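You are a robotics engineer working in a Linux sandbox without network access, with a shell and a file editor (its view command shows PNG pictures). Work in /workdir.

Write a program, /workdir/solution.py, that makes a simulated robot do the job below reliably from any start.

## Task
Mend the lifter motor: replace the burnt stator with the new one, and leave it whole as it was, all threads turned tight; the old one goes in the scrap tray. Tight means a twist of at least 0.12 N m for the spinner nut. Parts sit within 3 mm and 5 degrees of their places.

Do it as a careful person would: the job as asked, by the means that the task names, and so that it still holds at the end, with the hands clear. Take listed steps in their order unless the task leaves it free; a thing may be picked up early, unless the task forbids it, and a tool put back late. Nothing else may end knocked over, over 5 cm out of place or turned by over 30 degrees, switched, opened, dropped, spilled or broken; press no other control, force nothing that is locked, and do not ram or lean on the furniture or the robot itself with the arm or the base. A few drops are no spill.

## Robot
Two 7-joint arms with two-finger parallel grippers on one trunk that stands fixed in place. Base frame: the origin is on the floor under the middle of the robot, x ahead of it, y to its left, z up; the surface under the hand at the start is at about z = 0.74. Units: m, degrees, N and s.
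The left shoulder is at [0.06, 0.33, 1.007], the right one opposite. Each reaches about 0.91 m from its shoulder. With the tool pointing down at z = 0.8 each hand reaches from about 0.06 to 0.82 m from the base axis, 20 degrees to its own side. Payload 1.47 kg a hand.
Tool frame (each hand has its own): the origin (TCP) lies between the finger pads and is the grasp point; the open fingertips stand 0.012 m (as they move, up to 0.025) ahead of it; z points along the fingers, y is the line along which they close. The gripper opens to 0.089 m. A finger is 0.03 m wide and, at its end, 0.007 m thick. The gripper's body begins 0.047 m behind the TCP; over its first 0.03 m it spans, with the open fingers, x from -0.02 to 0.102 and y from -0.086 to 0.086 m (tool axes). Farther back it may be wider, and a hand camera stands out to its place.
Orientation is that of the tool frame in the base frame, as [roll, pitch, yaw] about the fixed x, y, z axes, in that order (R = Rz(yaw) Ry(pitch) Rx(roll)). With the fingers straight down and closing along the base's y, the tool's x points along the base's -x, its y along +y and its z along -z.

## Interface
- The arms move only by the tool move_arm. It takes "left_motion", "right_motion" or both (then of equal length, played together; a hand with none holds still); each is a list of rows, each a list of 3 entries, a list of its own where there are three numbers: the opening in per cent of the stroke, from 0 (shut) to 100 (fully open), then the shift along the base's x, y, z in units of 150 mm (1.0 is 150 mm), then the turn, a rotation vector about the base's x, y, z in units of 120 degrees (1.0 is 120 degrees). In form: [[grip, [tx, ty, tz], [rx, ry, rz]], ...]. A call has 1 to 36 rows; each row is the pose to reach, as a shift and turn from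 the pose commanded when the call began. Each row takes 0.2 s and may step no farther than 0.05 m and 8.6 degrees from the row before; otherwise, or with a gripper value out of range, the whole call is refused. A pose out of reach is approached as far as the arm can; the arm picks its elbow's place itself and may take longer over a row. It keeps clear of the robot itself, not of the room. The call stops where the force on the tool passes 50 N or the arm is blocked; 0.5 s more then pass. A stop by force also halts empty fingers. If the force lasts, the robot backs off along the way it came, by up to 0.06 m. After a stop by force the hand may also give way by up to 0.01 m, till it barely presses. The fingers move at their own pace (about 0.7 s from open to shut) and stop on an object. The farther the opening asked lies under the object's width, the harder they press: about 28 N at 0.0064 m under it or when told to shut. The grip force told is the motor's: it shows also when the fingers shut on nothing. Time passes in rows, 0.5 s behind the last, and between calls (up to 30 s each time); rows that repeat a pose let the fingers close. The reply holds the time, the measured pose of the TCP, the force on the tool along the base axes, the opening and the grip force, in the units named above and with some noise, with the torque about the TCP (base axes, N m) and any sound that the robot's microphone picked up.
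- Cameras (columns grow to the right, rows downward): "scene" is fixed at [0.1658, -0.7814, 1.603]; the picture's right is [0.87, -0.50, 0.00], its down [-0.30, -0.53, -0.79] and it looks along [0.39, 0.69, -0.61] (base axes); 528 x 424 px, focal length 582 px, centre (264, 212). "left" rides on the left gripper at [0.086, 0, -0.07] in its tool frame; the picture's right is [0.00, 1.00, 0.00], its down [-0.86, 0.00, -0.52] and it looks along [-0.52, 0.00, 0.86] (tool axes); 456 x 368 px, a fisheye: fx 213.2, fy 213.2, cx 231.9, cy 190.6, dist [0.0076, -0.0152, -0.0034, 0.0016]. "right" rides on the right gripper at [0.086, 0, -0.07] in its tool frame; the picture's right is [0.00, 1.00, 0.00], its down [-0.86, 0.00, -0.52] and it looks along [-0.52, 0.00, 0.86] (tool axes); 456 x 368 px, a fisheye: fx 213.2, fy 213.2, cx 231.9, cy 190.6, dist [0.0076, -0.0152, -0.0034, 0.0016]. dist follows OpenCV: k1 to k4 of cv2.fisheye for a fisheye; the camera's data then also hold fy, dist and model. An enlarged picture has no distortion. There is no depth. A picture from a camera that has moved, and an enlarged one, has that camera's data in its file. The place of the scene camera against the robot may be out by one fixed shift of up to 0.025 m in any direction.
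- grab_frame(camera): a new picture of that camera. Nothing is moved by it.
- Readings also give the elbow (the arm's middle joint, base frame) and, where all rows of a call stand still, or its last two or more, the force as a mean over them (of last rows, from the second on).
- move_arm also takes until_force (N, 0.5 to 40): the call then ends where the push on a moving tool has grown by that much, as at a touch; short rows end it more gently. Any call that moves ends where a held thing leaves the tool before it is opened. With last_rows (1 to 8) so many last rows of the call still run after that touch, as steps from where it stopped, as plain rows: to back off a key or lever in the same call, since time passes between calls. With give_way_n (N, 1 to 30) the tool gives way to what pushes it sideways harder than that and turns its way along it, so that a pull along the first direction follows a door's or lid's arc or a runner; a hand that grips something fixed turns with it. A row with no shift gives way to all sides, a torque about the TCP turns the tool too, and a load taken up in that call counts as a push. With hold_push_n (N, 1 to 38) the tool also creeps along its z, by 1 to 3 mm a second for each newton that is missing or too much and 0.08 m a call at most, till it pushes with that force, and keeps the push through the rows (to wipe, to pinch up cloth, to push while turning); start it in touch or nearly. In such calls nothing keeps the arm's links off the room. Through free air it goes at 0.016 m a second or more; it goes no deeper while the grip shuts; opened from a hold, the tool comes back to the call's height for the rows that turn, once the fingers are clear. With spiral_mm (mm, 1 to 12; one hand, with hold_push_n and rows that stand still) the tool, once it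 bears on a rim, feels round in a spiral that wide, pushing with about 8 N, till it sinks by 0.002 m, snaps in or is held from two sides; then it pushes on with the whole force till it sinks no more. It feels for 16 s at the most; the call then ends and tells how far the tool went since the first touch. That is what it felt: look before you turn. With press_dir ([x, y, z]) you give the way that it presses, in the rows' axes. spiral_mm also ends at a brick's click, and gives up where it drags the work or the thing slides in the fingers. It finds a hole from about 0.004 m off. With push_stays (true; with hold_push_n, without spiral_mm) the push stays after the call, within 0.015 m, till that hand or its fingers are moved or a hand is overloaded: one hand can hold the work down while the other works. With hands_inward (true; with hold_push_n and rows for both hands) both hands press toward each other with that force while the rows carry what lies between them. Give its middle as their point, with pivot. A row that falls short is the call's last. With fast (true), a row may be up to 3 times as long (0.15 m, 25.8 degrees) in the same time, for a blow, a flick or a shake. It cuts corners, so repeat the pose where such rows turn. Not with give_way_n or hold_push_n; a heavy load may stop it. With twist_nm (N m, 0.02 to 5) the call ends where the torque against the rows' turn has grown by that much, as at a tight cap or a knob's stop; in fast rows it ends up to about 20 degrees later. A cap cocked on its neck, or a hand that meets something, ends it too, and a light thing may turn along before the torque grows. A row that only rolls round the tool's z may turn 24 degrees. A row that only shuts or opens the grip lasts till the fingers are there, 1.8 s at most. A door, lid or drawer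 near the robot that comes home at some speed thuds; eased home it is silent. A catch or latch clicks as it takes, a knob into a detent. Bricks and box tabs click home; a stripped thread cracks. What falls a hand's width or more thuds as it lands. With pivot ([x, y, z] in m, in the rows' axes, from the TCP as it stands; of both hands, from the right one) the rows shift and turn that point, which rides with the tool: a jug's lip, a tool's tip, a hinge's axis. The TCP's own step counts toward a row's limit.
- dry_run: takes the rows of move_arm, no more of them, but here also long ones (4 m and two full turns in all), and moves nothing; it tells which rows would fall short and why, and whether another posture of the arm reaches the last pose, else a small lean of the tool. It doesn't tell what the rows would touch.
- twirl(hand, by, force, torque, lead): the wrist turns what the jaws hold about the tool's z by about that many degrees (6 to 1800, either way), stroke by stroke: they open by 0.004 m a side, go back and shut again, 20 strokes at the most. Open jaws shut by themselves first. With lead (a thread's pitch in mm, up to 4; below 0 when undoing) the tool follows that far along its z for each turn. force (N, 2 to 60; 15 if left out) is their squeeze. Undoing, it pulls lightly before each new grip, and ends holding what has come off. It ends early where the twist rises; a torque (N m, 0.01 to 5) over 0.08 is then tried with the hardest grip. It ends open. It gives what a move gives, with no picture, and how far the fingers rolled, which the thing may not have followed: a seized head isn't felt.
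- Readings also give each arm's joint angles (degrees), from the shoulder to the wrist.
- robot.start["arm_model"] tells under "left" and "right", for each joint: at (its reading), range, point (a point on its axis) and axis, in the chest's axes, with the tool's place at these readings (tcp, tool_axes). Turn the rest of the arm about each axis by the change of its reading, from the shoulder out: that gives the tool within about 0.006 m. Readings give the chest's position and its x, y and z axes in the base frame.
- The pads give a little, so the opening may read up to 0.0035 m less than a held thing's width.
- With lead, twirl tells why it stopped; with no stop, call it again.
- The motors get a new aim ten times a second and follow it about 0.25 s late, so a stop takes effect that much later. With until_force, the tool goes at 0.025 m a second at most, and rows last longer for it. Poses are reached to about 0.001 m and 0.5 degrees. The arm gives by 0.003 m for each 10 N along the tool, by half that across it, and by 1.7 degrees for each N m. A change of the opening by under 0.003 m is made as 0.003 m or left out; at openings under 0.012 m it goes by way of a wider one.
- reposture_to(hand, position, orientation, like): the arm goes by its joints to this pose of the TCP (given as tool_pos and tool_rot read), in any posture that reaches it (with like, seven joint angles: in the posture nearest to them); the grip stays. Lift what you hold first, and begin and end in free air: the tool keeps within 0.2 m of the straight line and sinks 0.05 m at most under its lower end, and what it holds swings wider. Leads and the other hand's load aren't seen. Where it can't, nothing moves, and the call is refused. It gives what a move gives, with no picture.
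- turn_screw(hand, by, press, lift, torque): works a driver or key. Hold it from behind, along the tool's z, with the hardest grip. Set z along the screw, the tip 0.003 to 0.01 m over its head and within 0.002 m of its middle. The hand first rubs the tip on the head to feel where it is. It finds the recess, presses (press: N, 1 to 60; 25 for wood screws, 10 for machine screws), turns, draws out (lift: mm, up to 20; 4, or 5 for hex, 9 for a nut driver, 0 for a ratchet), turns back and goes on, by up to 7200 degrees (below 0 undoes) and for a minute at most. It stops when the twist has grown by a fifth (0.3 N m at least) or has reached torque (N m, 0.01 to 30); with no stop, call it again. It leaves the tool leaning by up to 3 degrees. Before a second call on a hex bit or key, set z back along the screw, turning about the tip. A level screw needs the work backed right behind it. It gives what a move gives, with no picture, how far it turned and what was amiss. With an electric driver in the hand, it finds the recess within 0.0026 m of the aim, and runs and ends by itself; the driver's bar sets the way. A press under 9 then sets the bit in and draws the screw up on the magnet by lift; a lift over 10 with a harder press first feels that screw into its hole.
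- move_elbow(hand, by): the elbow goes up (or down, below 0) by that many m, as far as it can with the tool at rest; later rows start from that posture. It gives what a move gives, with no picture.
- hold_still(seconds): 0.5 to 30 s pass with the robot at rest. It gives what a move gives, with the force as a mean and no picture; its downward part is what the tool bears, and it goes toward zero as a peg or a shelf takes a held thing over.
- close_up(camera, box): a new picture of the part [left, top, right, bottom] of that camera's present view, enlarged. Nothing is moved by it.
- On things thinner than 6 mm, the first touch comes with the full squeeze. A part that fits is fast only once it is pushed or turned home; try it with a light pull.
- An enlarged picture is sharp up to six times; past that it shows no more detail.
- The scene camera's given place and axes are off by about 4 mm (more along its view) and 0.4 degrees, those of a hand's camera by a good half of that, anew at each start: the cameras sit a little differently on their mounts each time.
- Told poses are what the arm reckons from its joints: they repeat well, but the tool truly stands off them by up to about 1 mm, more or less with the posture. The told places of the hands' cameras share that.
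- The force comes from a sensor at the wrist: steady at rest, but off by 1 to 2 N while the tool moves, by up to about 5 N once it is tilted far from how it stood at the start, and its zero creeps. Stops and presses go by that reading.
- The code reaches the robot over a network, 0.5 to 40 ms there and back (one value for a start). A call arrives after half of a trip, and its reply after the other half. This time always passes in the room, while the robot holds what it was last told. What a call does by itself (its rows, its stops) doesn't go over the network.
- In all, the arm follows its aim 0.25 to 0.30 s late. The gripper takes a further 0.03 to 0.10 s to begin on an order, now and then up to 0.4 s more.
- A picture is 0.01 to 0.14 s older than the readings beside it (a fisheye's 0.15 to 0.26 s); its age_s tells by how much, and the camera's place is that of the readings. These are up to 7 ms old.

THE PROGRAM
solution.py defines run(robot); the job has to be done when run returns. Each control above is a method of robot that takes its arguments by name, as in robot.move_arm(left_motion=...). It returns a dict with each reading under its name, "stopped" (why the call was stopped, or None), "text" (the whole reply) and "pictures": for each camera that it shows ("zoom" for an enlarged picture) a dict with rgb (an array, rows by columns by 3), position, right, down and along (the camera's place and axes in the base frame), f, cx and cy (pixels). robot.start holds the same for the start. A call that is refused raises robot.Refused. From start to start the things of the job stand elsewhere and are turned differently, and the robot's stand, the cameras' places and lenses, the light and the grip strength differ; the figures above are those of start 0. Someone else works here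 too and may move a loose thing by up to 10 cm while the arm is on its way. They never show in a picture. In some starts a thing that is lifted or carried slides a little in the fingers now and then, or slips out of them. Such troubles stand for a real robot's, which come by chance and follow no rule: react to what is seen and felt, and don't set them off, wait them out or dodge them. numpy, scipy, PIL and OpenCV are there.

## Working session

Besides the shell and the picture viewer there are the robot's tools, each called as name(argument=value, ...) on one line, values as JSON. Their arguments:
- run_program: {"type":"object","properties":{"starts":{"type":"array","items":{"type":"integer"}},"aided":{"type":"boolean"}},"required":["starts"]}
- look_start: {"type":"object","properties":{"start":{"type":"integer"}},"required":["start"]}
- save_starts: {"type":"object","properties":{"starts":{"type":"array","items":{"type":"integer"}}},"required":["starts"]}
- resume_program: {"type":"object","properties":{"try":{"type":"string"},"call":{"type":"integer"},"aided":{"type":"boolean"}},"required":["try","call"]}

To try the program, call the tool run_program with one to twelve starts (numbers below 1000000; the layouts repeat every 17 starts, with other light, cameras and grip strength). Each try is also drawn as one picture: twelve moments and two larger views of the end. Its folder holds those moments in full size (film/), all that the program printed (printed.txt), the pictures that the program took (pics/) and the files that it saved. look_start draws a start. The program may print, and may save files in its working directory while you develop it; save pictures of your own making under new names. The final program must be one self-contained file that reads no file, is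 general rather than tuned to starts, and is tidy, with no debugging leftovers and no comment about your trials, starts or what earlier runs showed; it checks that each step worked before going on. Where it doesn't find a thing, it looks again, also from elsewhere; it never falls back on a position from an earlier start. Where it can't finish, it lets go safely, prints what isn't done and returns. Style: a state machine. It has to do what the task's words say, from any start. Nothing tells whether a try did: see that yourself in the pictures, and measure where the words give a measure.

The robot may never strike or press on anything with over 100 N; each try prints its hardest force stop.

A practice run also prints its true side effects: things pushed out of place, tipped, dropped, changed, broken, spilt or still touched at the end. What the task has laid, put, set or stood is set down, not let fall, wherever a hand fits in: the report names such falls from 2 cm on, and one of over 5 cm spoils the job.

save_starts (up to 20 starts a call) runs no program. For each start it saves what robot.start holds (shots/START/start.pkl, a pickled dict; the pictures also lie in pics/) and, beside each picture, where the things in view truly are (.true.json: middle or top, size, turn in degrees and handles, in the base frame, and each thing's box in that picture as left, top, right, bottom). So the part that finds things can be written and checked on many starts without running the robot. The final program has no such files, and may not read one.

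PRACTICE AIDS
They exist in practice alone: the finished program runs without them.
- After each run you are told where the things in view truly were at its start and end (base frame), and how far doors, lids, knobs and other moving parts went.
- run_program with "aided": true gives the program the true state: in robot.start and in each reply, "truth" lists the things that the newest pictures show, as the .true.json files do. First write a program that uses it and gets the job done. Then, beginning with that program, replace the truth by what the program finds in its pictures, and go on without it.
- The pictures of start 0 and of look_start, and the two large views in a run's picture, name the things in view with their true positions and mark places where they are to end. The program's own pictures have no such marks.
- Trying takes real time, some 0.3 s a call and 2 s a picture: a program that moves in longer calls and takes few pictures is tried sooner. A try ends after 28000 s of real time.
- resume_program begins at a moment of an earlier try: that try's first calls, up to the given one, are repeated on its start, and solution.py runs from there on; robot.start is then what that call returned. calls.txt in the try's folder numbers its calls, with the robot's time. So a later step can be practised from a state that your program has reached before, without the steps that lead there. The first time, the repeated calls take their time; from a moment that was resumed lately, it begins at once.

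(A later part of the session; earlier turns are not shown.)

```bash
cd /workdir; cat sol/e_bench.py sol/g_job.py
```

```text
# ----------------------------------------------------------------------------- planning

# An obstacle: all that lies under a rectangle, widened by radius. top is the rectangle's frame.
Block = namedtuple("Block", "top half_x half_y radius")
# grip: the tool in the part's frame. turn: what is added to the target's yaw.
Plan = namedtuple("Plan", "cost arm grip turn")

BOARD_TOP, POST_TOP = -0.024, 0.017  # over the stator's seat
BOARD_HALF, BOARD_THICKNESS = np.array([0.13, 0.21]), 0.014
TRAY_FLOOR = 0.004
FINGER_PLAY = 0.013
HEADINGS = np.arange(0.0, 360.0, 15.0)


def block(frame, middle, half_x=0.0, half_y=0.0, radius=0.0):
    return Block(frame @ Pose(middle), half_x, half_y, radius)


def shape(part, pose):
    """The blocks that a part fills."""
    if part is TRAY:
        return ([block(pose, (x, 0, part.height), 0, 0.033, 0.002) for x in (-0.0435, 0.0435)]
                + [block(pose, (0, y, part.height), 0.043, 0, 0.002) for y in (-0.0335, 0.0335)])
    if part is PROPELLER:
        return [block(pose, (0, 0, part.height), 0.09, 0, 0.011)]
    discs = [(part.width / 2, 0.0), (part.width / 2, part.height)]
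    if part is BELL:
        discs[1:] = (part.width / 2, 0.019), (0.005, part.height)
    rise = np.sin(np.radians(pose.tilt)) * UP
    return [Block(pose.raised(height).upright() + radius * rise, 0, 0, radius)
            if pose.tilt < 90 else Block(Pose(pose.raised(height).pos + radius * rise), 0, 0, radius)
            for radius, height in discs]


def gaps(points, obstacle):
    """How far points are beside a block, and how far above it."""
    local = obstacle.top.inverse()(points)
    beside = np.maximum(np.abs(local[..., :2]) - [obstacle.half_x, obstacle.half_y], 0.0)
    return norm(beside) - obstacle.radius, local[..., 2]


def clearance(points, blocks):
    """The least distance from the blocks; heights are known well, so they count tenfold."""
    return min(np.maximum(beside, 10 * above).min()
               for beside, above in (gaps(points, obstacle) for obstacle in blocks))


def grip_on(part, heading, lean):
    """The tool in the frame of a part that it holds by the sides, as low down as it may."""
    anchor = np.array([-0.012 * lean / 45, 0.0, fingertip(part.width)])
    height = part.depth + (FINGER_HALF_WIDTH + anchor[0]) * np.sin(np.radians(lean))
    rot = tool_rot(heading, lean)
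    return Pose(height * UP - rot @ anchor, rot)


class Bench:
    """What is known of the things on the table, and where a hand has room among them."""

    def __init__(self):
        self.motor = None  # the stator's seat; its y runs along the boom
        self.mounted = list(OLD_BUILD)
        self.loose = {}
        self.slackness = 0.0  # of the nut: how far it stands over its seat
        self.yaws = dict.fromkeys(OLD_BUILD + [NEW], 0.0)

    def board(self):
        """The middle of the board's top; its x points away from the robot."""
        return Pose(self.motor.pos + BOARD_TOP * UP, turn(wrap(self.motor.yaw, 180) * UP))

    def seat(self, part):
        height = part.seat + (self.slackness if part is NUT else 0.0)
        return self.motor @ Pose(height * UP, turn(self.yaws[part] * UP))

    def pose(self, part):
        return self.seat(part) if part in self.mounted else self.loose[part]

    def forget(self, part):
        self.loose.pop(part, None)
        self.mounted = [other for other in self.mounted if other is not part]

    def things(self, but=None):
        """Blocks for all that stands on the board or beside it."""
        motor = self.motor
        blocks = [block(motor, (0, 0, 0), radius=0.022), block(motor, (0, 0, POST_TOP), radius=0.006),
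                  block(motor, (0, 0, -0.008), 0.021, 0.021),
                  block(motor, (0, 0.06, -0.006), 0, 0.06, 0.009),
                  block(motor, (0, 0.13, 0.002), 0.022, 0.022)]
        blocks += [block(motor, (x, y, -0.008), radius=0.007)
                   for x, y in ((-0.085, 0.0), (-0.082, 0.062), (0.088, 0.087))]
        for part in self.mounted + list(self.loose):
            if part is not but:
                blocks += shape(part, self.pose(part))
        return blocks

    def surroundings(self):
        """Blocks for the table, the board and the leaflet that leans behind it."""
        board, give = self.board(), 0.003
        leaflet = board @ Pose((BOARD_HALF[0], 0, -BOARD_THICKNESS), turn(-63.4 * Y))
        return [block(board, (0, 0, -BOARD_THICKNESS - give), 2.0, 2.0),
                block(board, (0, 0, -give), *BOARD_HALF), Block(leaflet, 1.0, 0.3, 0.0)]

    def top(self):
        """The height of the motor as it is now built."""
        return max([self.motor.pos[2] + POST_TOP]
                   + [self.seat(part).pos[2] + part.height for part in self.mounted])

    def above(self, pose):
        """A tool pose, raised to where the fingers and their load pass over everything."""
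        level = max(obstacle.top.pos[2] for obstacle in self.things()) + 0.043
        return pose + max(level - pose.pos[2], 0.0) * UP

    def cost(self, arm, tool, skin, blocks):
        """How awkward a tool pose is; infinite if it is out of reach or without room."""
        slack = min(arm.slack(tool), arm.slack(self.above(tool)))
        roll, lean = abs(arm.roll(tool)), angle_between(tool.axis, -UP)
        if slack < 0.008 or roll > 125 or lean > 66:
            return np.inf
        room = clearance(tool(skin), blocks)
        if room < 0.003:
            return np.inf
        return (0.05 * roll + 0.3 * lean + 100 * abs(tool.rot[2, 1])
                + 300 * max(0.035 - slack, 0.0) + 3000 * max(0.015 - room, 0.0))

    def plan(self, part, arms, leans, target=None, period=15):
        """The best way to grip a part, and to bring it to target but for turns by period."""
        skin = hand_skin(part.width + FINGER_PLAY)
        blocks = self.things(but=part) + self.surroundings()
        headings = HEADINGS[::12] if part is PROPELLER else HEADINGS
        turns = wrap(headings - headings[:, None])
        plans = []
        for arm, lean in itertools.product(arms, leans):
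            grips = [grip_on(part, heading, lean) for heading in headings]
            first, last = ([self.cost(arm, pose @ grip, skin, blocks) for grip in grips]
                           for pose in (self.pose(part), target or self.pose(part)))
            costs = np.add.outer(first, last) + 0.02 * np.abs(turns) + np.where(turns % period, np.inf, 0)
            best = np.unravel_index(np.argmin(costs), costs.shape)
            plans.append(Plan(costs[best], arm, grips[best[0]], turns[best]))
        best = min(plans, key=lambda plan: plan.cost)
        return best if np.isfinite(best.cost) else None

    def spots(self, part, fitter):
        """Free places for a part on the board, the best first; fitter is to reach them easily."""
        blocks = self.things(but=part)
        grid = np.array(list(itertools.product(np.arange(-0.12, 0.121, 0.01),
                                               np.arange(-0.2, 0.201, 0.01), [BOARD_TOP])))
        strain = np.maximum(norm((self.motor(grid) - fitter.shoulder)[:, :2]) - 0.68, 0.0)
        reach = np.linspace(-0.5, 0.5, 13) * (part.length - part.width)
        ranked = []
        for yaw in (0.0, 90.0) if part is PROPELLER else (0.0,):
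            points = grid[:, None] + reach[:, None] * toward(yaw)
            room = np.min([gaps(self.motor(points), obstacle)[0] for obstacle in blocks]
                          + [np.min(BOARD_HALF - np.abs(points[..., :2]), axis=-1) + 0.01], axis=0)
            room -= part.width / 2
            ease = np.minimum(np.minimum(room[:, 6], 0.032), room.min(axis=1) + 0.017)
            merit = ease - 0.04 * norm(grid[:, :2]) - strain
            ranked += [(merit[k], self.motor @ Pose(grid[k], turn(yaw * UP)))
                       for k in np.flatnonzero(room.min(axis=1) > 0.006)]
        return [spot for _, spot in sorted(ranked, key=lambda pair: -pair[0])]

    def best_turn(self, arm, part, in_hand, target):
        """The cost and pose of the easiest way to lay a held part on target."""
        skin = hand_skin(part.width + FINGER_PLAY)
        blocks = self.things(but=part) + self.surroundings()
        options = []
        for heading in HEADINGS[::12] if part is PROPELLER else HEADINGS:
            pose = target @ Pose((0, 0, 0), turn(heading * UP))
            tool = pose @ in_hand.inverse()
            swing = abs(arm.roll(tool) - arm.roll(arm.aim))
            options.append((self.cost(arm, tool, skin, blocks) + 0.06 * swing, pose))
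        return min(options, key=lambda option: option[0])

# ----------------------------------------------------------------------------- the job

class State(Enum):
    SURVEY = "find the motor, the new stator and the tray"
    UNSCREW = "unscrew the {}"
    LIFT_OFF = "lift off the {}"
    PULL_OFF = "pull off the {}"
    SCRAP = "lay the {} in the scrap tray"
    FIT = "fit the {}"
    TIGHTEN = "tighten the {}"
    INSPECT = "inspect the motor"
    DONE = "done"


ATTEMPTS = 6
LEANS = (0, 15, 30, 45)
THREAD_PITCH = 0.001
THREAD_LENGTH = 0.0062
TIGHTENING_TORQUE = 0.18
NUDGES = MM * np.array([(0, 0, 0), (1.2, 0, 0), (-1.2, 0, 0), (0, 1.2, 0), (0, -1.2, 0),
                        (2.4, 0, 0), (-2.4, 0, 0)])


class Job(Worker):
    """The state machine. What is known of the bench decides which state comes next."""

    def __init__(self, robot):
        super().__init__(robot)
        self.done = set()
        self.handlers = {State.SURVEY: self.survey, State.UNSCREW: self.unscrew,
                         State.LIFT_OFF: self.lift_off, State.PULL_OFF: self.pull_off,
                         State.SCRAP: self.scrap, State.FIT: self.fit,
                         State.TIGHTEN: self.tighten, State.INSPECT: self.inspect}

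    def due(self):
        """The next state, and the part that it is about."""
        mounted = self.bench.mounted
        if State.SURVEY not in self.done:
            return State.SURVEY, TRAY
        if BURNT in mounted[:-1]:
            return {NUT: State.UNSCREW, BELL: State.PULL_OFF}.get(mounted[-1], State.LIFT_OFF), mounted[-1]
        if State.SCRAP not in self.done:
            return State.SCRAP, BURNT
        if len(mounted) < len(NEW_BUILD):
            return State.FIT, NEW_BUILD[len(mounted)]
        return next((state for state in (State.TIGHTEN, State.INSPECT) if state not in self.done),
                    State.DONE), NUT

    def run(self):
        setbacks = Counter()
        state, part = self.due()
        while state is not State.DONE and setbacks[state, part] < ATTEMPTS:
            try:
                self.handlers[state](part)
            except Trouble as trouble:
                print(f"Setback while trying to {state.value.format(part.name)}: {trouble}.")
                setbacks[state, part] += 1
                self.recover()
            state, part = self.due()
        for arm in self.arms:
            with suppress(Trouble):
                self.travel(arm, arm.home)
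        if state is State.DONE:
            print("The motor is mended, and the burnt stator lies in the scrap tray.")
        else:
            print(f"Not done: could not {state.value.format(part.name)}, nor do what follows.")

    def recover(self):
        """Free the hands: lift them clear, and lay down what is still held."""
        with suppress(Trouble):
            if self.hold:
                self.check_hold()
        for arm in sorted(self.arms, key=lambda arm: arm is self.helper):
            with suppress(Trouble):
                if not (self.hold and self.hold.arm is arm) and arm.opening < arm.gap - 3 * MM:
                    arm.grip(arm.gap + FINGER_PLAY)
                arm.move(self.above(arm.aim))
        self.helper = None
        for _ in range(3):
            if self.hold:
                with suppress(Trouble):
                    self.park()

    # --- the states

    def survey(self, _):
        for arm in self.arms:
            self.travel(arm, arm.home)
            arm.calibrate()
        self.find_motor()
        arm = self.nearest(self.bench.motor.pos)
        self.travel(arm, self.bench.seat(NUT) @ grip_on(NUT, arm.outward(self.bench.motor.pos), 0))
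        self.bench.yaws[PROPELLER] = 90.0
        self.measure(arm, PROPELLER)
        self.review(needed=[TRAY, NEW])
        self.done.add(State.SURVEY)

    def unscrew(self, nut):
        """Twirling with lead pulls at the nut, which can lift the boom: that is for the last turn."""
        bench = self.bench
        self.review()
        for _ in range(5):
            plan = bench.plan(nut, self.arms, [0])
            self.reach(nut, plan)
            arm, turns = plan.arm, (THREAD_LENGTH - bench.slackness) / THREAD_PITCH
            if turns > 1.6:
                arm.twirl(by=-360 * min(turns - 0.9, 5), force=30, torque=0.6)
                continue
            arm.twirl(by=-900, force=30, lead=-THREAD_PITCH / MM)
            if arm.holds(nut.width):
                arm.grip(0.0)
                self.lift(Hold(arm, nut, plan.grip.inverse()))
                return self.park()
        raise Trouble("it does not come off its thread")

    def lift_off(self, part):
        self.review()
        self.take(part, self.bench.plan(part, self.arms, LEANS))
        self.park()

    def pull_off(self, bell):
        """The bell is snapped on and the boom lies loose, so the other hand holds the boom down."""
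        self.review()
        bench = self.bench
        helper = self.nearest(bench.motor(Y))
        puller = next(arm for arm in self.arms if arm is not helper)
        rot = turn(-30 * bench.motor.rot[:, 0]) @ tool_rot(bench.board().yaw)
        press = Pose((0, 0.072, -0.002), bench.motor.rot.T @ rot).raised(-fingertip(0.0))
        helper.opening = STROKE
        self.travel(helper, bench.motor @ press)
        self.measure_motor(helper)
        helper.grip(0.0)
        helper.move(self.above(bench.motor @ press))
        self.lower(helper, bench.motor @ press + 0.008 * UP)
        if not helper.feel(bench.motor @ press + -0.006 * UP, 4):
            raise Trouble("the boom is not felt")
        helper.move(helper.aim + -2.5 * MM * UP)
        self.helper = helper
        plan = bench.plan(bell, [puller], [45])
        self.reach(bell, plan)
        hold = self.grasp(puller, bell)
        if puller.feel(puller.aim + 0.016 * UP, 35, step=1.2 * MM):
            raise Trouble("it does not come off")
        self.lift(hold)
        self.helper = None
        helper.move(helper.aim + 0.06 * (UP + 0.6 * bench.motor.rot[:, 1]))
        self.park()

    def scrap(self, stator):
        bench = self.bench
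        self.review(needed=[TRAY, stator])
        plan = bench.plan(stator, self.arms, LEANS, bench.loose[TRAY].raised(TRAY_FLOOR))
        if plan is None:
            return self.lift_off(stator)
        self.take(stator, plan)
        self.stand_back(bench.loose[TRAY].raised(TRAY_FLOOR) @ Pose((0, 0, 0), turn(plan.turn * UP)), 0.05, 0.0)
        floor = self.measure(plan.arm, TRAY).raised(TRAY_FLOOR)
        cost, target = bench.best_turn(*self.hold, floor)
        if not np.isfinite(cost):
            raise Trouble("the hand has no room in the tray")
        self.set_down(target)
        bench.forget(stator)
        self.done.add(State.SCRAP)

    def fit(self, part):
        bench = self.bench
        self.review(needed=[part])
        if part is NEW:
            bench.yaws[NEW] = bench.yaws[BURNT]
        bench.slackness = THREAD_LENGTH
        leans = {NUT: [0], BELL: [0, 15]}.get(part, LEANS)
        period = {NUT: 15, NEW: 30}.get(part, 360)
        plan = bench.plan(part, self.arms, leans, bench.seat(part), period)
        if plan is None:
            return self.lift_off(part)
        self.take(part, plan)
        arm = plan.arm
        bench.yaws[part] += plan.turn
        self.stand_back(bench.seat(part), 0.02, 0.04)
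        self.measure_motor(arm)
        self.slide_on()
        if part is BELL:
            self.snap_on()
        if part is NUT:
            self.start_thread()
        self.release()
        bench.mounted.append(part)
        arm.move(self.above(arm.aim))

    def slide_on(self):
        """Lower the held part over the post or shaft, feeling round if it lands on the top."""
        bench = self.bench
        arm, part, _ = self.hold
        seat = bench.seat(part)
        entry = bench.top() - seat.pos[2]
        arm.move(self.above(self.tool_for(seat)))
        self.measure_hold()
        tool = self.tool_for(seat)
        ahead = turn(heading_of(tool.rot) * UP)
        arm.move(tool + (entry + 0.005) * UP)
        for nudge in NUDGES @ ahead.T:
            arm.move(tool + nudge + (entry + 0.003) * UP)
            touched = arm.feel(tool + nudge + -0.004 * UP, 4, step=1.2 * MM)
            self.check_hold()
            short = arm.pose.pos[2] - tool.pos[2]
            if touched and (short < 0.004 or part is NUT):
                return
            arm.move(Pose([*arm.aim.pos[:2], tool.pos[2] + entry + 0.003], tool.rot))
        raise Trouble("it does not slide on")

    def snap_on(self):
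        arm = self.hold.arm
        before = arm.pose.pos[2]
        arm.feel(arm.aim + -0.012 * UP, 22, step=1.2 * MM)

    def start_thread(self):
        arm = self.hold.arm
        raise SystemExit

    def tighten(self, nut):
        self.done.add(State.TIGHTEN)

    def inspect(self, _):
        self.done.add(State.INSPECT)


def run(robot):
    Job(robot).run()
```

```bash
cd /workdir; cat sol/f_work.py; cat dev/dbg.py dev/build.py dev/lg.sh
```

```text
# ----------------------------------------------------------------------------- the worker

# A part in a hand; pose is in the tool's frame.
Hold = namedtuple("Hold", "arm part pose")

SEARCH_POINTS = np.array([(0, 0, 0), (0, -0.17, 0), (0, 0.17, 0), (-0.17, 0, 0), (0, -0.32, 0),
                          (0, 0.32, 0), (-0.17, -0.25, 0), (-0.17, 0.25, 0)])
WORK_AREA = Pose((0.66, 0.05, 0.75))


def variants(part, pose, tilts=(0,)):
    """Guesses at a part's pose, tilted and turned about its middle."""
    middle = pose.raised(part.height / 2).pos
    return [Pose(middle, turn(tilt * toward(way)) @ pose.rot @ turn(yaw * UP)).raised(-part.height / 2)
            for tilt in tilts for way in (np.arange(0.0, 360.0, 40.0) if tilt else [0.0])
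            for yaw in ((0, -20, 20) if part is BELL else (0,))]


class Worker:
    """Looks for parts, takes them up and lays them down."""

    def __init__(self, robot):
        self.rig = Rig(robot)
        self.arms = [Arm(self.rig, side) for side in ("left", "right")]
        self.bench = Bench()
        self.hold = None
        self.helper = None
        self.tare = 0.0

    # --- moving

    def nearest(self, point):
        return min(self.arms, key=lambda arm: norm(point - arm.shoulder))

    def above(self, pose):
        return self.bench.above(pose) if self.bench.motor else pose

    def travel(self, arm, goal):
        """Take a hand over everything to above goal, once the other one is out of the way."""
        for other in self.arms:
            if other not in (arm, self.helper) and goal is not arm.home:
                self.travel(other, other.home)
        arm.move(self.above(arm.aim))
        arm.move(self.above(goal))

    def lower(self, arm, goal):
        """Come down to goal, where nothing should be."""
        if arm.feel(goal, 6, step=4 * MM):
            raise Trouble(f"the {arm.side} hand was stopped on its way down")

    # --- looking

    def overlook(self, point):
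        """A wide view of the table about a point, and the arm that took it."""
        arm = self.nearest(point)
        heading = arm.outward(point)
        vantage = Pose(point - 0.13 * toward(heading) + 0.23 * UP, tool_rot(heading, 25))
        while arm.slack(vantage) < 0.02:
            vantage += -0.01 * toward(heading)
        arm.opening = STROKE
        self.travel(arm, vantage)
        return arm, arm.look(point, 0.45)

    def sight(self, arm, part, guesses, radius, support=0.5):
        """Measure a part that lies within radius of one of the guesses; None if it is not there."""
        middle = guesses[0].raised(part.height / 2).pos
        size = part.length if part is TRAY else np.hypot(part.width, part.height)
        view = arm.look(middle, size + 2 * radius + 0.01)
        spread = np.array([0.003, 0.003, 0.004, 6, 6, 8 if part in (BELL, TRAY) else 0])
        pose, found = match(part.outline, view, guesses, radius, spread)
        if found < support:
            return None
        if pose.tilt < 4:
            pose = pose.raised(part.height / 2).upright().raised(-part.height / 2)
        if part in (NEW, BURNT):
            return teeth(view, pose)
        return self.blades(arm, pose) if part is PROPELLER else pose

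    def blades(self, arm, hub):
        """The propeller's pose, turned by the least angle that puts its tips on its x axis."""
        middle = hub.raised(PROPELLER.height / 2).pos
        tips = bearing(arm.look(middle, 0.24), PROPELLER.colour, middle, (0.07, 0.097), 180)
        return Pose(hub.pos, turn(wrap(tips - hub.yaw, 180) * UP) @ hub.rot)

    def candidates(self, view, part):
        """Rough poses of what may be the part, leaving out the pictures on the leaflet."""
        board = self.bench.board()
        found = patches(view, part, board.pos[2] + min(part.height / 2, 0.012))
        return [Pose([*pose.pos[:2], board.pos[2]], pose.rot) for pose in found
                if board.inverse()(pose.pos)[0] < BOARD_HALF[0] + 0.015]

    def find(self, part):
        """Search the table for a loose part."""
        for point in self.bench.board()(SEARCH_POINTS):
            arm, view = self.overlook(point)
            for rough in self.candidates(view, part)[:3]:
                pose = self.sight(arm, part, variants(part, rough, (0, 18, 36)), 0.016)
                if pose:
                    self.bench.loose[part] = pose
                    return
        raise Trouble(f"the {part.name} is nowhere to be seen")

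    def review(self, needed=()):
        """Look the board over, and search anew for what is no longer where it was."""
        bench = self.bench
        _, view = self.overlook(bench.board().pos)
        for part, pose in list(bench.loose.items()):
            middle = pose.raised(part.height / 2).pos
            if all(norm((rough.pos - middle)[:2]) > 0.015 for rough in patches(view, part, middle[2])):
                with suppress(Trouble):
                    self.find(part)
        for part in needed:
            if part not in bench.mounted and part not in bench.loose:
                self.find(part)

    def find_motor(self):
        """Search for the bell; the board under it and the boom's dark end give the motor's yaw."""
        for point in WORK_AREA(SEARCH_POINTS):
            arm, view = self.overlook(point)
            for rough in patches(view, BELL, point[2] + 0.045)[:3]:
                guesses = variants(BELL, Pose(rough.pos - 0.015 * UP))
                bell = self.sight(arm, BELL, guesses, 0.02, support=0.3)
                if bell is None:
                    continue
                seat = bell.raised(-BELL.seat).pos
                _, view = self.overlook(seat + BOARD_TOP * UP)
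                guesses = [Pose(seat, turn(yaw * UP)) for yaw in range(0, 180, 6)]
                board = match(BOARD_OUTLINE, view, guesses, 0.008, np.array([0.003] * 3 + [0, 0, 8]))
                if board.support > 0.25:
                    ends = [Pose(seat, turn(flip * UP) @ board.pose.rot) for flip in (0, 180)]
                    dark = ring(0.008, 0.0)[None] + 0.125 * Y
                    self.bench.motor = max(ends, key=lambda end: view.shows(BURNT.colour, end(dark)).sum())
                    return
        raise Trouble("the motor is nowhere to be seen")

    def measure_motor(self, arm):
        """Measure the motor's axis by the best mark that it now shows."""
        bench = self.bench
        part = next((part for part in (BELL, NEW, BURNT) if part in bench.mounted), None)
        outline, guesses = POST_OUTLINE, [bench.motor]
        if part:
            outline, guesses = part.outline, variants(part, bench.seat(part))
        view = arm.look(bench.motor.pos + 0.015 * UP, 0.075)
        spread = np.array([0.003, 0.003, 0.003, 1, 1, 8 if part is BELL else 0])
        pose, support = match(outline, view, guesses, 0.012, spread)
        if support < 0.3:
            raise Trouble("the motor is not where it was")
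        bench.motor = Pose(pose.raised(-part.seat if part else 0.0).pos, bench.motor.rot)
        if part:
            bench.yaws[part] = (pose if part is BELL else teeth(view, pose)).yaw - bench.motor.yaw

    def measure_nut(self, arm):
        """Measure how far the nut stands over its seat."""
        seat = self.bench.motor.raised(NUT.seat)
        view = arm.look(seat.raised(0.015).pos, 0.06)
        spread = np.array([0.0002, 0.0002, 0.003, 0, 0, 0])
        pose, support = max((refine(NUT.outline, [view], seat.raised(height), spread)
                             for height in np.arange(0, 10, 1.5) * MM), key=lambda fit: fit.support)
        if support < 0.5:
            self.bench.forget(NUT)
            raise Trouble("the nut is not on the shaft")
        self.bench.slackness = pose.pos[2] - seat.pos[2]

    def measure(self, arm, part):
        """Measure a part that the hand is about to take, or to lay something in."""
        bench = self.bench
        expected = bench.pose(part)
        if part in bench.mounted:
            self.measure_motor(arm)
            if part is PROPELLER:
                bench.yaws[part] = self.blades(arm, bench.seat(part)).yaw - bench.motor.yaw
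            if part is NUT:
                self.measure_nut(arm)
            return bench.seat(part)
        pose = self.sight(arm, part, variants(part, expected), 0.012)
        if pose is None:
            bench.forget(part)
            raise Trouble(f"the {part.name} is no longer where it was")
        bench.loose[part] = pose
        if norm(turn_of(pose.rot @ expected.rot.T)) > 20:
            raise Trouble(f"the {part.name} lies otherwise than it seemed")
        return pose

    def measure_hold(self):
        """Measure how the part sits in the fingers, where it may have slid."""
        self.check_hold()
        arm, part, pose = self.hold
        middle = pose.raised(part.height / 2).pos
        view = arm.look(arm.pose(middle), np.hypot(part.width, part.height) + 0.02)
        guesses = [view.tool @ Pose(middle, turn(pitch * Y) @ pose.rot).raised(-part.height / 2)
                   for pitch in (0, -10, 10)]
        spread = np.array([0.003, 0.001, 0.002, 0, 6, 0])
        fit = match(part.outline, view, guesses, 0.006, spread, view.tool.rot)
        if fit.support < 0.35:
            raise Trouble(f"the {part.name} sits badly in the fingers")
        self.hold = Hold(arm, part, view.tool.inverse() @ fit.pose)

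    # --- handling

    def reach(self, part, plan):
        """Bring the open fingers to both sides of a part."""
        arm = plan.arm
        tool = self.bench.pose(part) @ plan.grip
        arm.opening = part.width + FINGER_PLAY
        self.travel(arm, tool + 0.035 * UP)
        self.tare = arm.load
        tool = self.measure(arm, part) @ plan.grip
        way = unit(UP - tool.rot[2, 1] * tool.rot[:, 1])
        arm.move(tool + way * (arm.aim.pos[2] - tool.pos[2]) / way[2])
        if part in self.bench.loose:
            self.lower(arm, tool + 0.03 * way)
            tool = self.measure(arm, part) @ plan.grip
            arm.move(tool + 0.03 * way)
        if arm.feel(tool, 4, step=2.5 * MM) and (arm.pose.pos - tool.pos) @ way > 2.5 * MM:
            raise Trouble(f"the fingers did not get down beside the {part.name}")

    def grasp(self, arm, part):
        """Shut the fingers on a part."""
        pose = self.bench.pose(part)
        arm.grip(0.0)
        if not arm.holds(part.width):
            raise Trouble(f"the fingers did not get hold of the {part.name}")
        return Hold(arm, part, arm.aim.inverse() @ pose)

    def lift(self, hold):
        """Lift a gripped part clear of where it was."""
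        arm, part, _ = hold
        start = arm.aim
        if part in self.bench.mounted:
            stopped = arm.feel(self.above(start), 8, step=4 * MM)
            if arm.holds(part.width) and (stopped or arm.load - self.tare > 1.2):
                arm.feel(start + -0.01 * UP, 4)
                raise Trouble(f"the motor came up with the {part.name}")
        self.bench.forget(part)
        self.hold = hold
        self.check_hold()
        arm.move(self.above(arm.aim))
        self.measure_hold()

    def take(self, part, plan):
        if plan is None:
            raise Trouble(f"no hand has room to take the {part.name}")
        self.reach(part, plan)
        self.lift(self.grasp(plan.arm, part))

    def check_hold(self):
        arm, part, _ = self.hold
        if not arm.holds(part.width):
            self.hold = None
            raise Trouble(f"the {part.name} slipped out of the fingers")

    def tool_for(self, target):
        """The tool pose that has the held part at target."""
        return target @ self.hold.pose.inverse()

    def stand_back(self, target, back, aside):
        """Hover off target, so that the camera sees it past the held part."""
        arm, tool = self.hold.arm, self.tool_for(target)
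        side = tool.rot[:, 1] * np.sign(tool.rot[:, 1] @ (arm.shoulder - tool.pos))
        self.travel(arm, tool + (aside * side - back * toward(heading_of(tool.rot))))

    def release(self):
        """Open the fingers and lift them; tells where the part was left."""
        arm, part, pose = self.hold
        left = arm.pose @ pose
        arm.grip(part.width + FINGER_PLAY)
        self.hold = None
        return left

    def set_down(self, target):
        """Lower the held part until it is felt to stand on something, and let it go."""
        arm, part, _ = self.hold
        self.travel(arm, self.tool_for(target))
        self.lower(arm, self.tool_for(target) + 0.022 * UP)
        self.measure_hold()
        touched = arm.feel(self.tool_for(target) + -0.01 * UP, 3)
        self.check_hold()
        if not touched or arm.pose.pos[2] > self.tool_for(target).pos[2] + 0.007:
            raise Trouble(f"the {part.name} did not come down where it should")
        self.bench.loose[part] = self.release()
        arm.move(self.above(arm.aim))

    def park(self):
        """Lay the held part on a free place of the board."""
        arm, part, pose = self.hold
        spots = self.bench.spots(part, self.nearest(self.bench.motor.pos))
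        for batch in np.array_split(np.array(spots[::2], object), len(spots) // 12 + 1):
            options = [self.bench.best_turn(arm, part, pose, spot) for spot in batch]
            cost, target = min(options, key=lambda option: option[0], default=(np.inf, None))
            if np.isfinite(cost):
                return self.set_down(target)
        raise Trouble(f"there is no room to lay the {part.name} down")


# ---- DEV ONLY
import pickle as _pk, base64 as _b64, sys as _sys, traceback as _tb, builtins as _bi
np.set_printoptions(precision=4,suppress=True,linewidth=200)
_log=open('log.txt','w'); _N=[0]; _T={}; _FITS=[]; _SNAP={}
def log(*a): _log.write(' '.join(map(str,a))+'\n'); _log.flush()
def print(*a): log('PRINT',*a); _bi.print(*a)
_PARTS={p.name:p for p in OLD_BUILD+[NEW,TRAY]}
_TN={'spinner nut':'spinner nut','washer':'propeller washer','propeller':'lifter propeller','bell':'motor bell','burnt stator':'burnt stator','new stator':'new stator','scrap tray':'scrap tray'}
_ON={id(p.outline):p.name for p in _PARTS.values()}; _ON[id(POST_OUTLINE)]='post'; _ON[id(BOARD_OUTLINE)]='board'
_call=Rig.call
def _c(self,control,**kw):
    _N[0]+=1
    try: rep=_call(self,control,**kw)
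    except Trouble as e: log(_N[0],'REFUSED',e); raise
    t=rep.get('truth')
    for o in (t['things'] if isinstance(t,dict) else t or []):
        if 'centre' in o: _T[o['name']]=o
    if control=='close_up': _c.pic=rep['pictures']['zoom']; return rep
    h=kw.get('hand') or ('left' if 'left_motion' in kw else 'right')
    if h+'_tool_pos' in rep:
        extra=[l[:150] for l in rep['text'].split('\n') if not l.startswith(('left','right','chest','time','stopped'))]
        f=_sys._getframe(1); names=[]
        while f and len(names)<3:
            if f.f_code.co_name not in('<module>','play','<genexpr>','_h','run'): names.append(f.f_code.co_name)
            f=f.f_back
        log(' ',_N[0],'<'.join(names),h[0].upper(),len(kw.get(h+'_motion',[])),rep[h+'_tool_pos'],rep[h+'_tool_rot'],'J7',rep[h+'_joint angles'][6],'F',rep.get(h+'_mean force',rep[h+'_wrist_force']),'g',rep[h+'_finger_gap'],{k:v for k,v in kw.items() if 'motion' not in k and k!='hand'} or '',('STOP '+rep['stopped'][:(60 if 'as much as was asked' in rep['stopped'] else 300)]) if rep['stopped'] else '',extra or '')
    return rep
Rig.call=_c
_match=match
def match(outline,view,guesses,*a,**k):
    fit=_match(outline,view,guesses,*a,**k); nm=_ON.get(id(outline),'finger'); p=fit.pose; s=''
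    if nm in _PARTS and _TN[nm] in _T:
        o=_T[_TN[nm]]; s='err %s true tilt %s yaw %s'%(np.round((p.raised(_PARTS[nm].height/2).pos-o['centre'])/MM,1),o['tilt'],o['yaw'])
    log(' ',_N[0],'FIT',_sys._getframe(1).f_code.co_name,nm,'%.2f'%fit.support,p.pos,'tilt %.1f yaw %.1f'%(p.tilt,p.yaw),'moved',np.round((p.pos-guesses[0].pos)/MM,1),s)
    im=np.clip(view.rgb[:,:,::-1],0,255).astype(np.uint8).copy()
    for u,w in view.project(outline.trace(p,view)[0]):
        if abs(u)<2000 and abs(w)<2000: cv2.circle(im,(int(round(u)),int(round(w))),1,(0,255,0),-1)
    cv2.putText(im,'%d %s %.2f'%(_N[0],nm,fit.support),(3,18),0,0.65,(0,255,255),2); cv2.imwrite('fit_%03d.jpg'%_N[0],im)
    _FITS.append(dict(n=_N[0],name=nm,eye=view.eye,tool=(view.tool.pos,view.tool.rot),pose=(p.pos,p.rot),truth=dict(_T),by=_sys._getframe(1).f_code.co_name))
    return fit
def _dump(j):
    b=j.bench; P=lambda p:(p.pos,p.rot)
    return dict(motor=b.motor and P(b.motor),mounted=[p.name for p in b.mounted],loose={p.name:P(v) for p,v in b.loose.items()},yaws={p.name:v for p,v in b.yaws.items()},done=[s.name for s in j.done],
        arms=[dict(mount=P(a.mount),told=a.told_mounts,opening=a.opening,aim=P(a.aim),lens={k:(v if k!='rgb' else np.zeros(v.shape[:2]+(0,))) for k,v in a.lens.items()}) for a in j.arms],
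        start={k:j.rig.robot.start[k] for k in('arm_model','chest position','chest axes')},n=_N[0],slack=b.slackness)
def run(robot):
    S=_pk.loads(_b64.b64decode(_RESUME)) if _RESUME else None
    if S:
        robot.start.update(S['start']); robot.start['pictures']={s:a['lens'] for s,a in zip(('left','right'),S['arms'])}; _N[0]=S['n']
    j=Job(robot)
    if S:
        b=j.bench; b.motor=Pose(*S['motor']); b.mounted=[_PARTS[n] for n in S['mounted']]; b.loose={_PARTS[n]:Pose(*v) for n,v in S['loose'].items()}
        b.yaws={_PARTS[n]:v for n,v in S['yaws'].items()}; b.slackness=S['slack']; j.done={State[n] for n in S['done']}
        for a,d in zip(j.arms,S['arms']): a.mount=Pose(*d['mount']); a.told_mounts=d['told']; a.opening=d['opening']; a.aim=Pose(*d['aim'])
    def wrapped(state,fn):
        def _h(part):
            _SNAP[_N[0]]=_dump(j); log('STATE',_N[0],state.name,part.name,'t',j.rig.readings['time'])
            return fn(part)
        return _h
    j.handlers={s:wrapped(s,f) for s,f in j.handlers.items()}
    _mn=j.measure_nut
    def mn(arm): _mn(arm); log('  NUT slack %.1f true'%(j.bench.slackness/MM),_T.get('spinner nut',{}).get('foot_top_z'))
    j.measure_nut=mn
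    _plan=Bench.plan
    def plan(self,part,*a,**k):
        p=_plan(self,part,*a,**k); log('  PLAN',part.name,p and (round(p.cost,1),p.arm.side,'head',round(heading_of((self.pose(part)@p.grip).rot)),'lean',round(angle_between(p.grip.axis,-UP)),'turn',p.turn)); return p
    Bench.plan=plan
    try: _EXPERIMENT(j) if _EXPERIMENT else j.run()
    except BaseException: print(_tb.format_exc()[-1500:])
    log('END',_N[0],j.rig.readings['time'])
    _pk.dump((_SNAP,_FITS),open('dbg.pkl','wb'))
_RESUME=None; _EXPERIMENT=None
# build.py [clean] | [RUN N] [exp.py]
import sys,glob,pickle,base64
s=''.join(open(f).read() for f in sorted(glob.glob('/workdir/sol/?_*.py')))
a=sys.argv[1:]
if a!=['clean']:
    s+=open('/workdir/dev/dbg.py').read()
    if a and not a[0].endswith('.py'):
        snap=pickle.load(open(glob.glob('/workdir/runs/%s*/dbg.pkl'%a[0])[0],'rb'))[0][int(a[1])]
        s+='_RESUME=%r\n'%base64.b64encode(pickle.dumps(snap))
    if a and a[-1].endswith('.py'): s+=open(a[-1]).read()
open('/workdir/solution.py','w').write(s); compile(s,'s','exec'); print(len(s.split('\n')),'lines')
#!/bin/bash
# lg.sh RUN [from] [to] [pattern to drop]
f=$(ls -d /workdir/runs/$1* | head -1)/log.txt
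awk -v a=${2:-0} -v b=${3:-99999} '{ if ($1+0>0) n=$1+0; else if ($1=="STATE") n=$2+0; if (n>=a && n<=b) print }' $f | grep -v -E "${4:-move<travel}" | sed -e 's/np.float64//g; s/STOP stopped in row \([0-9]*\) ([a-z]* hand): the force on the tool changed.*\(\[.*\]\)$/TOUCH\1 \2/; s/STOP stopped in row \([0-9]*\) ([a-z]* hand): the force on the tool changed.*/TOUCH\1/; s/until_force/uf/; s/true tilt/tt/; s/  */ /g' | cut -c1-${W:-210}
```

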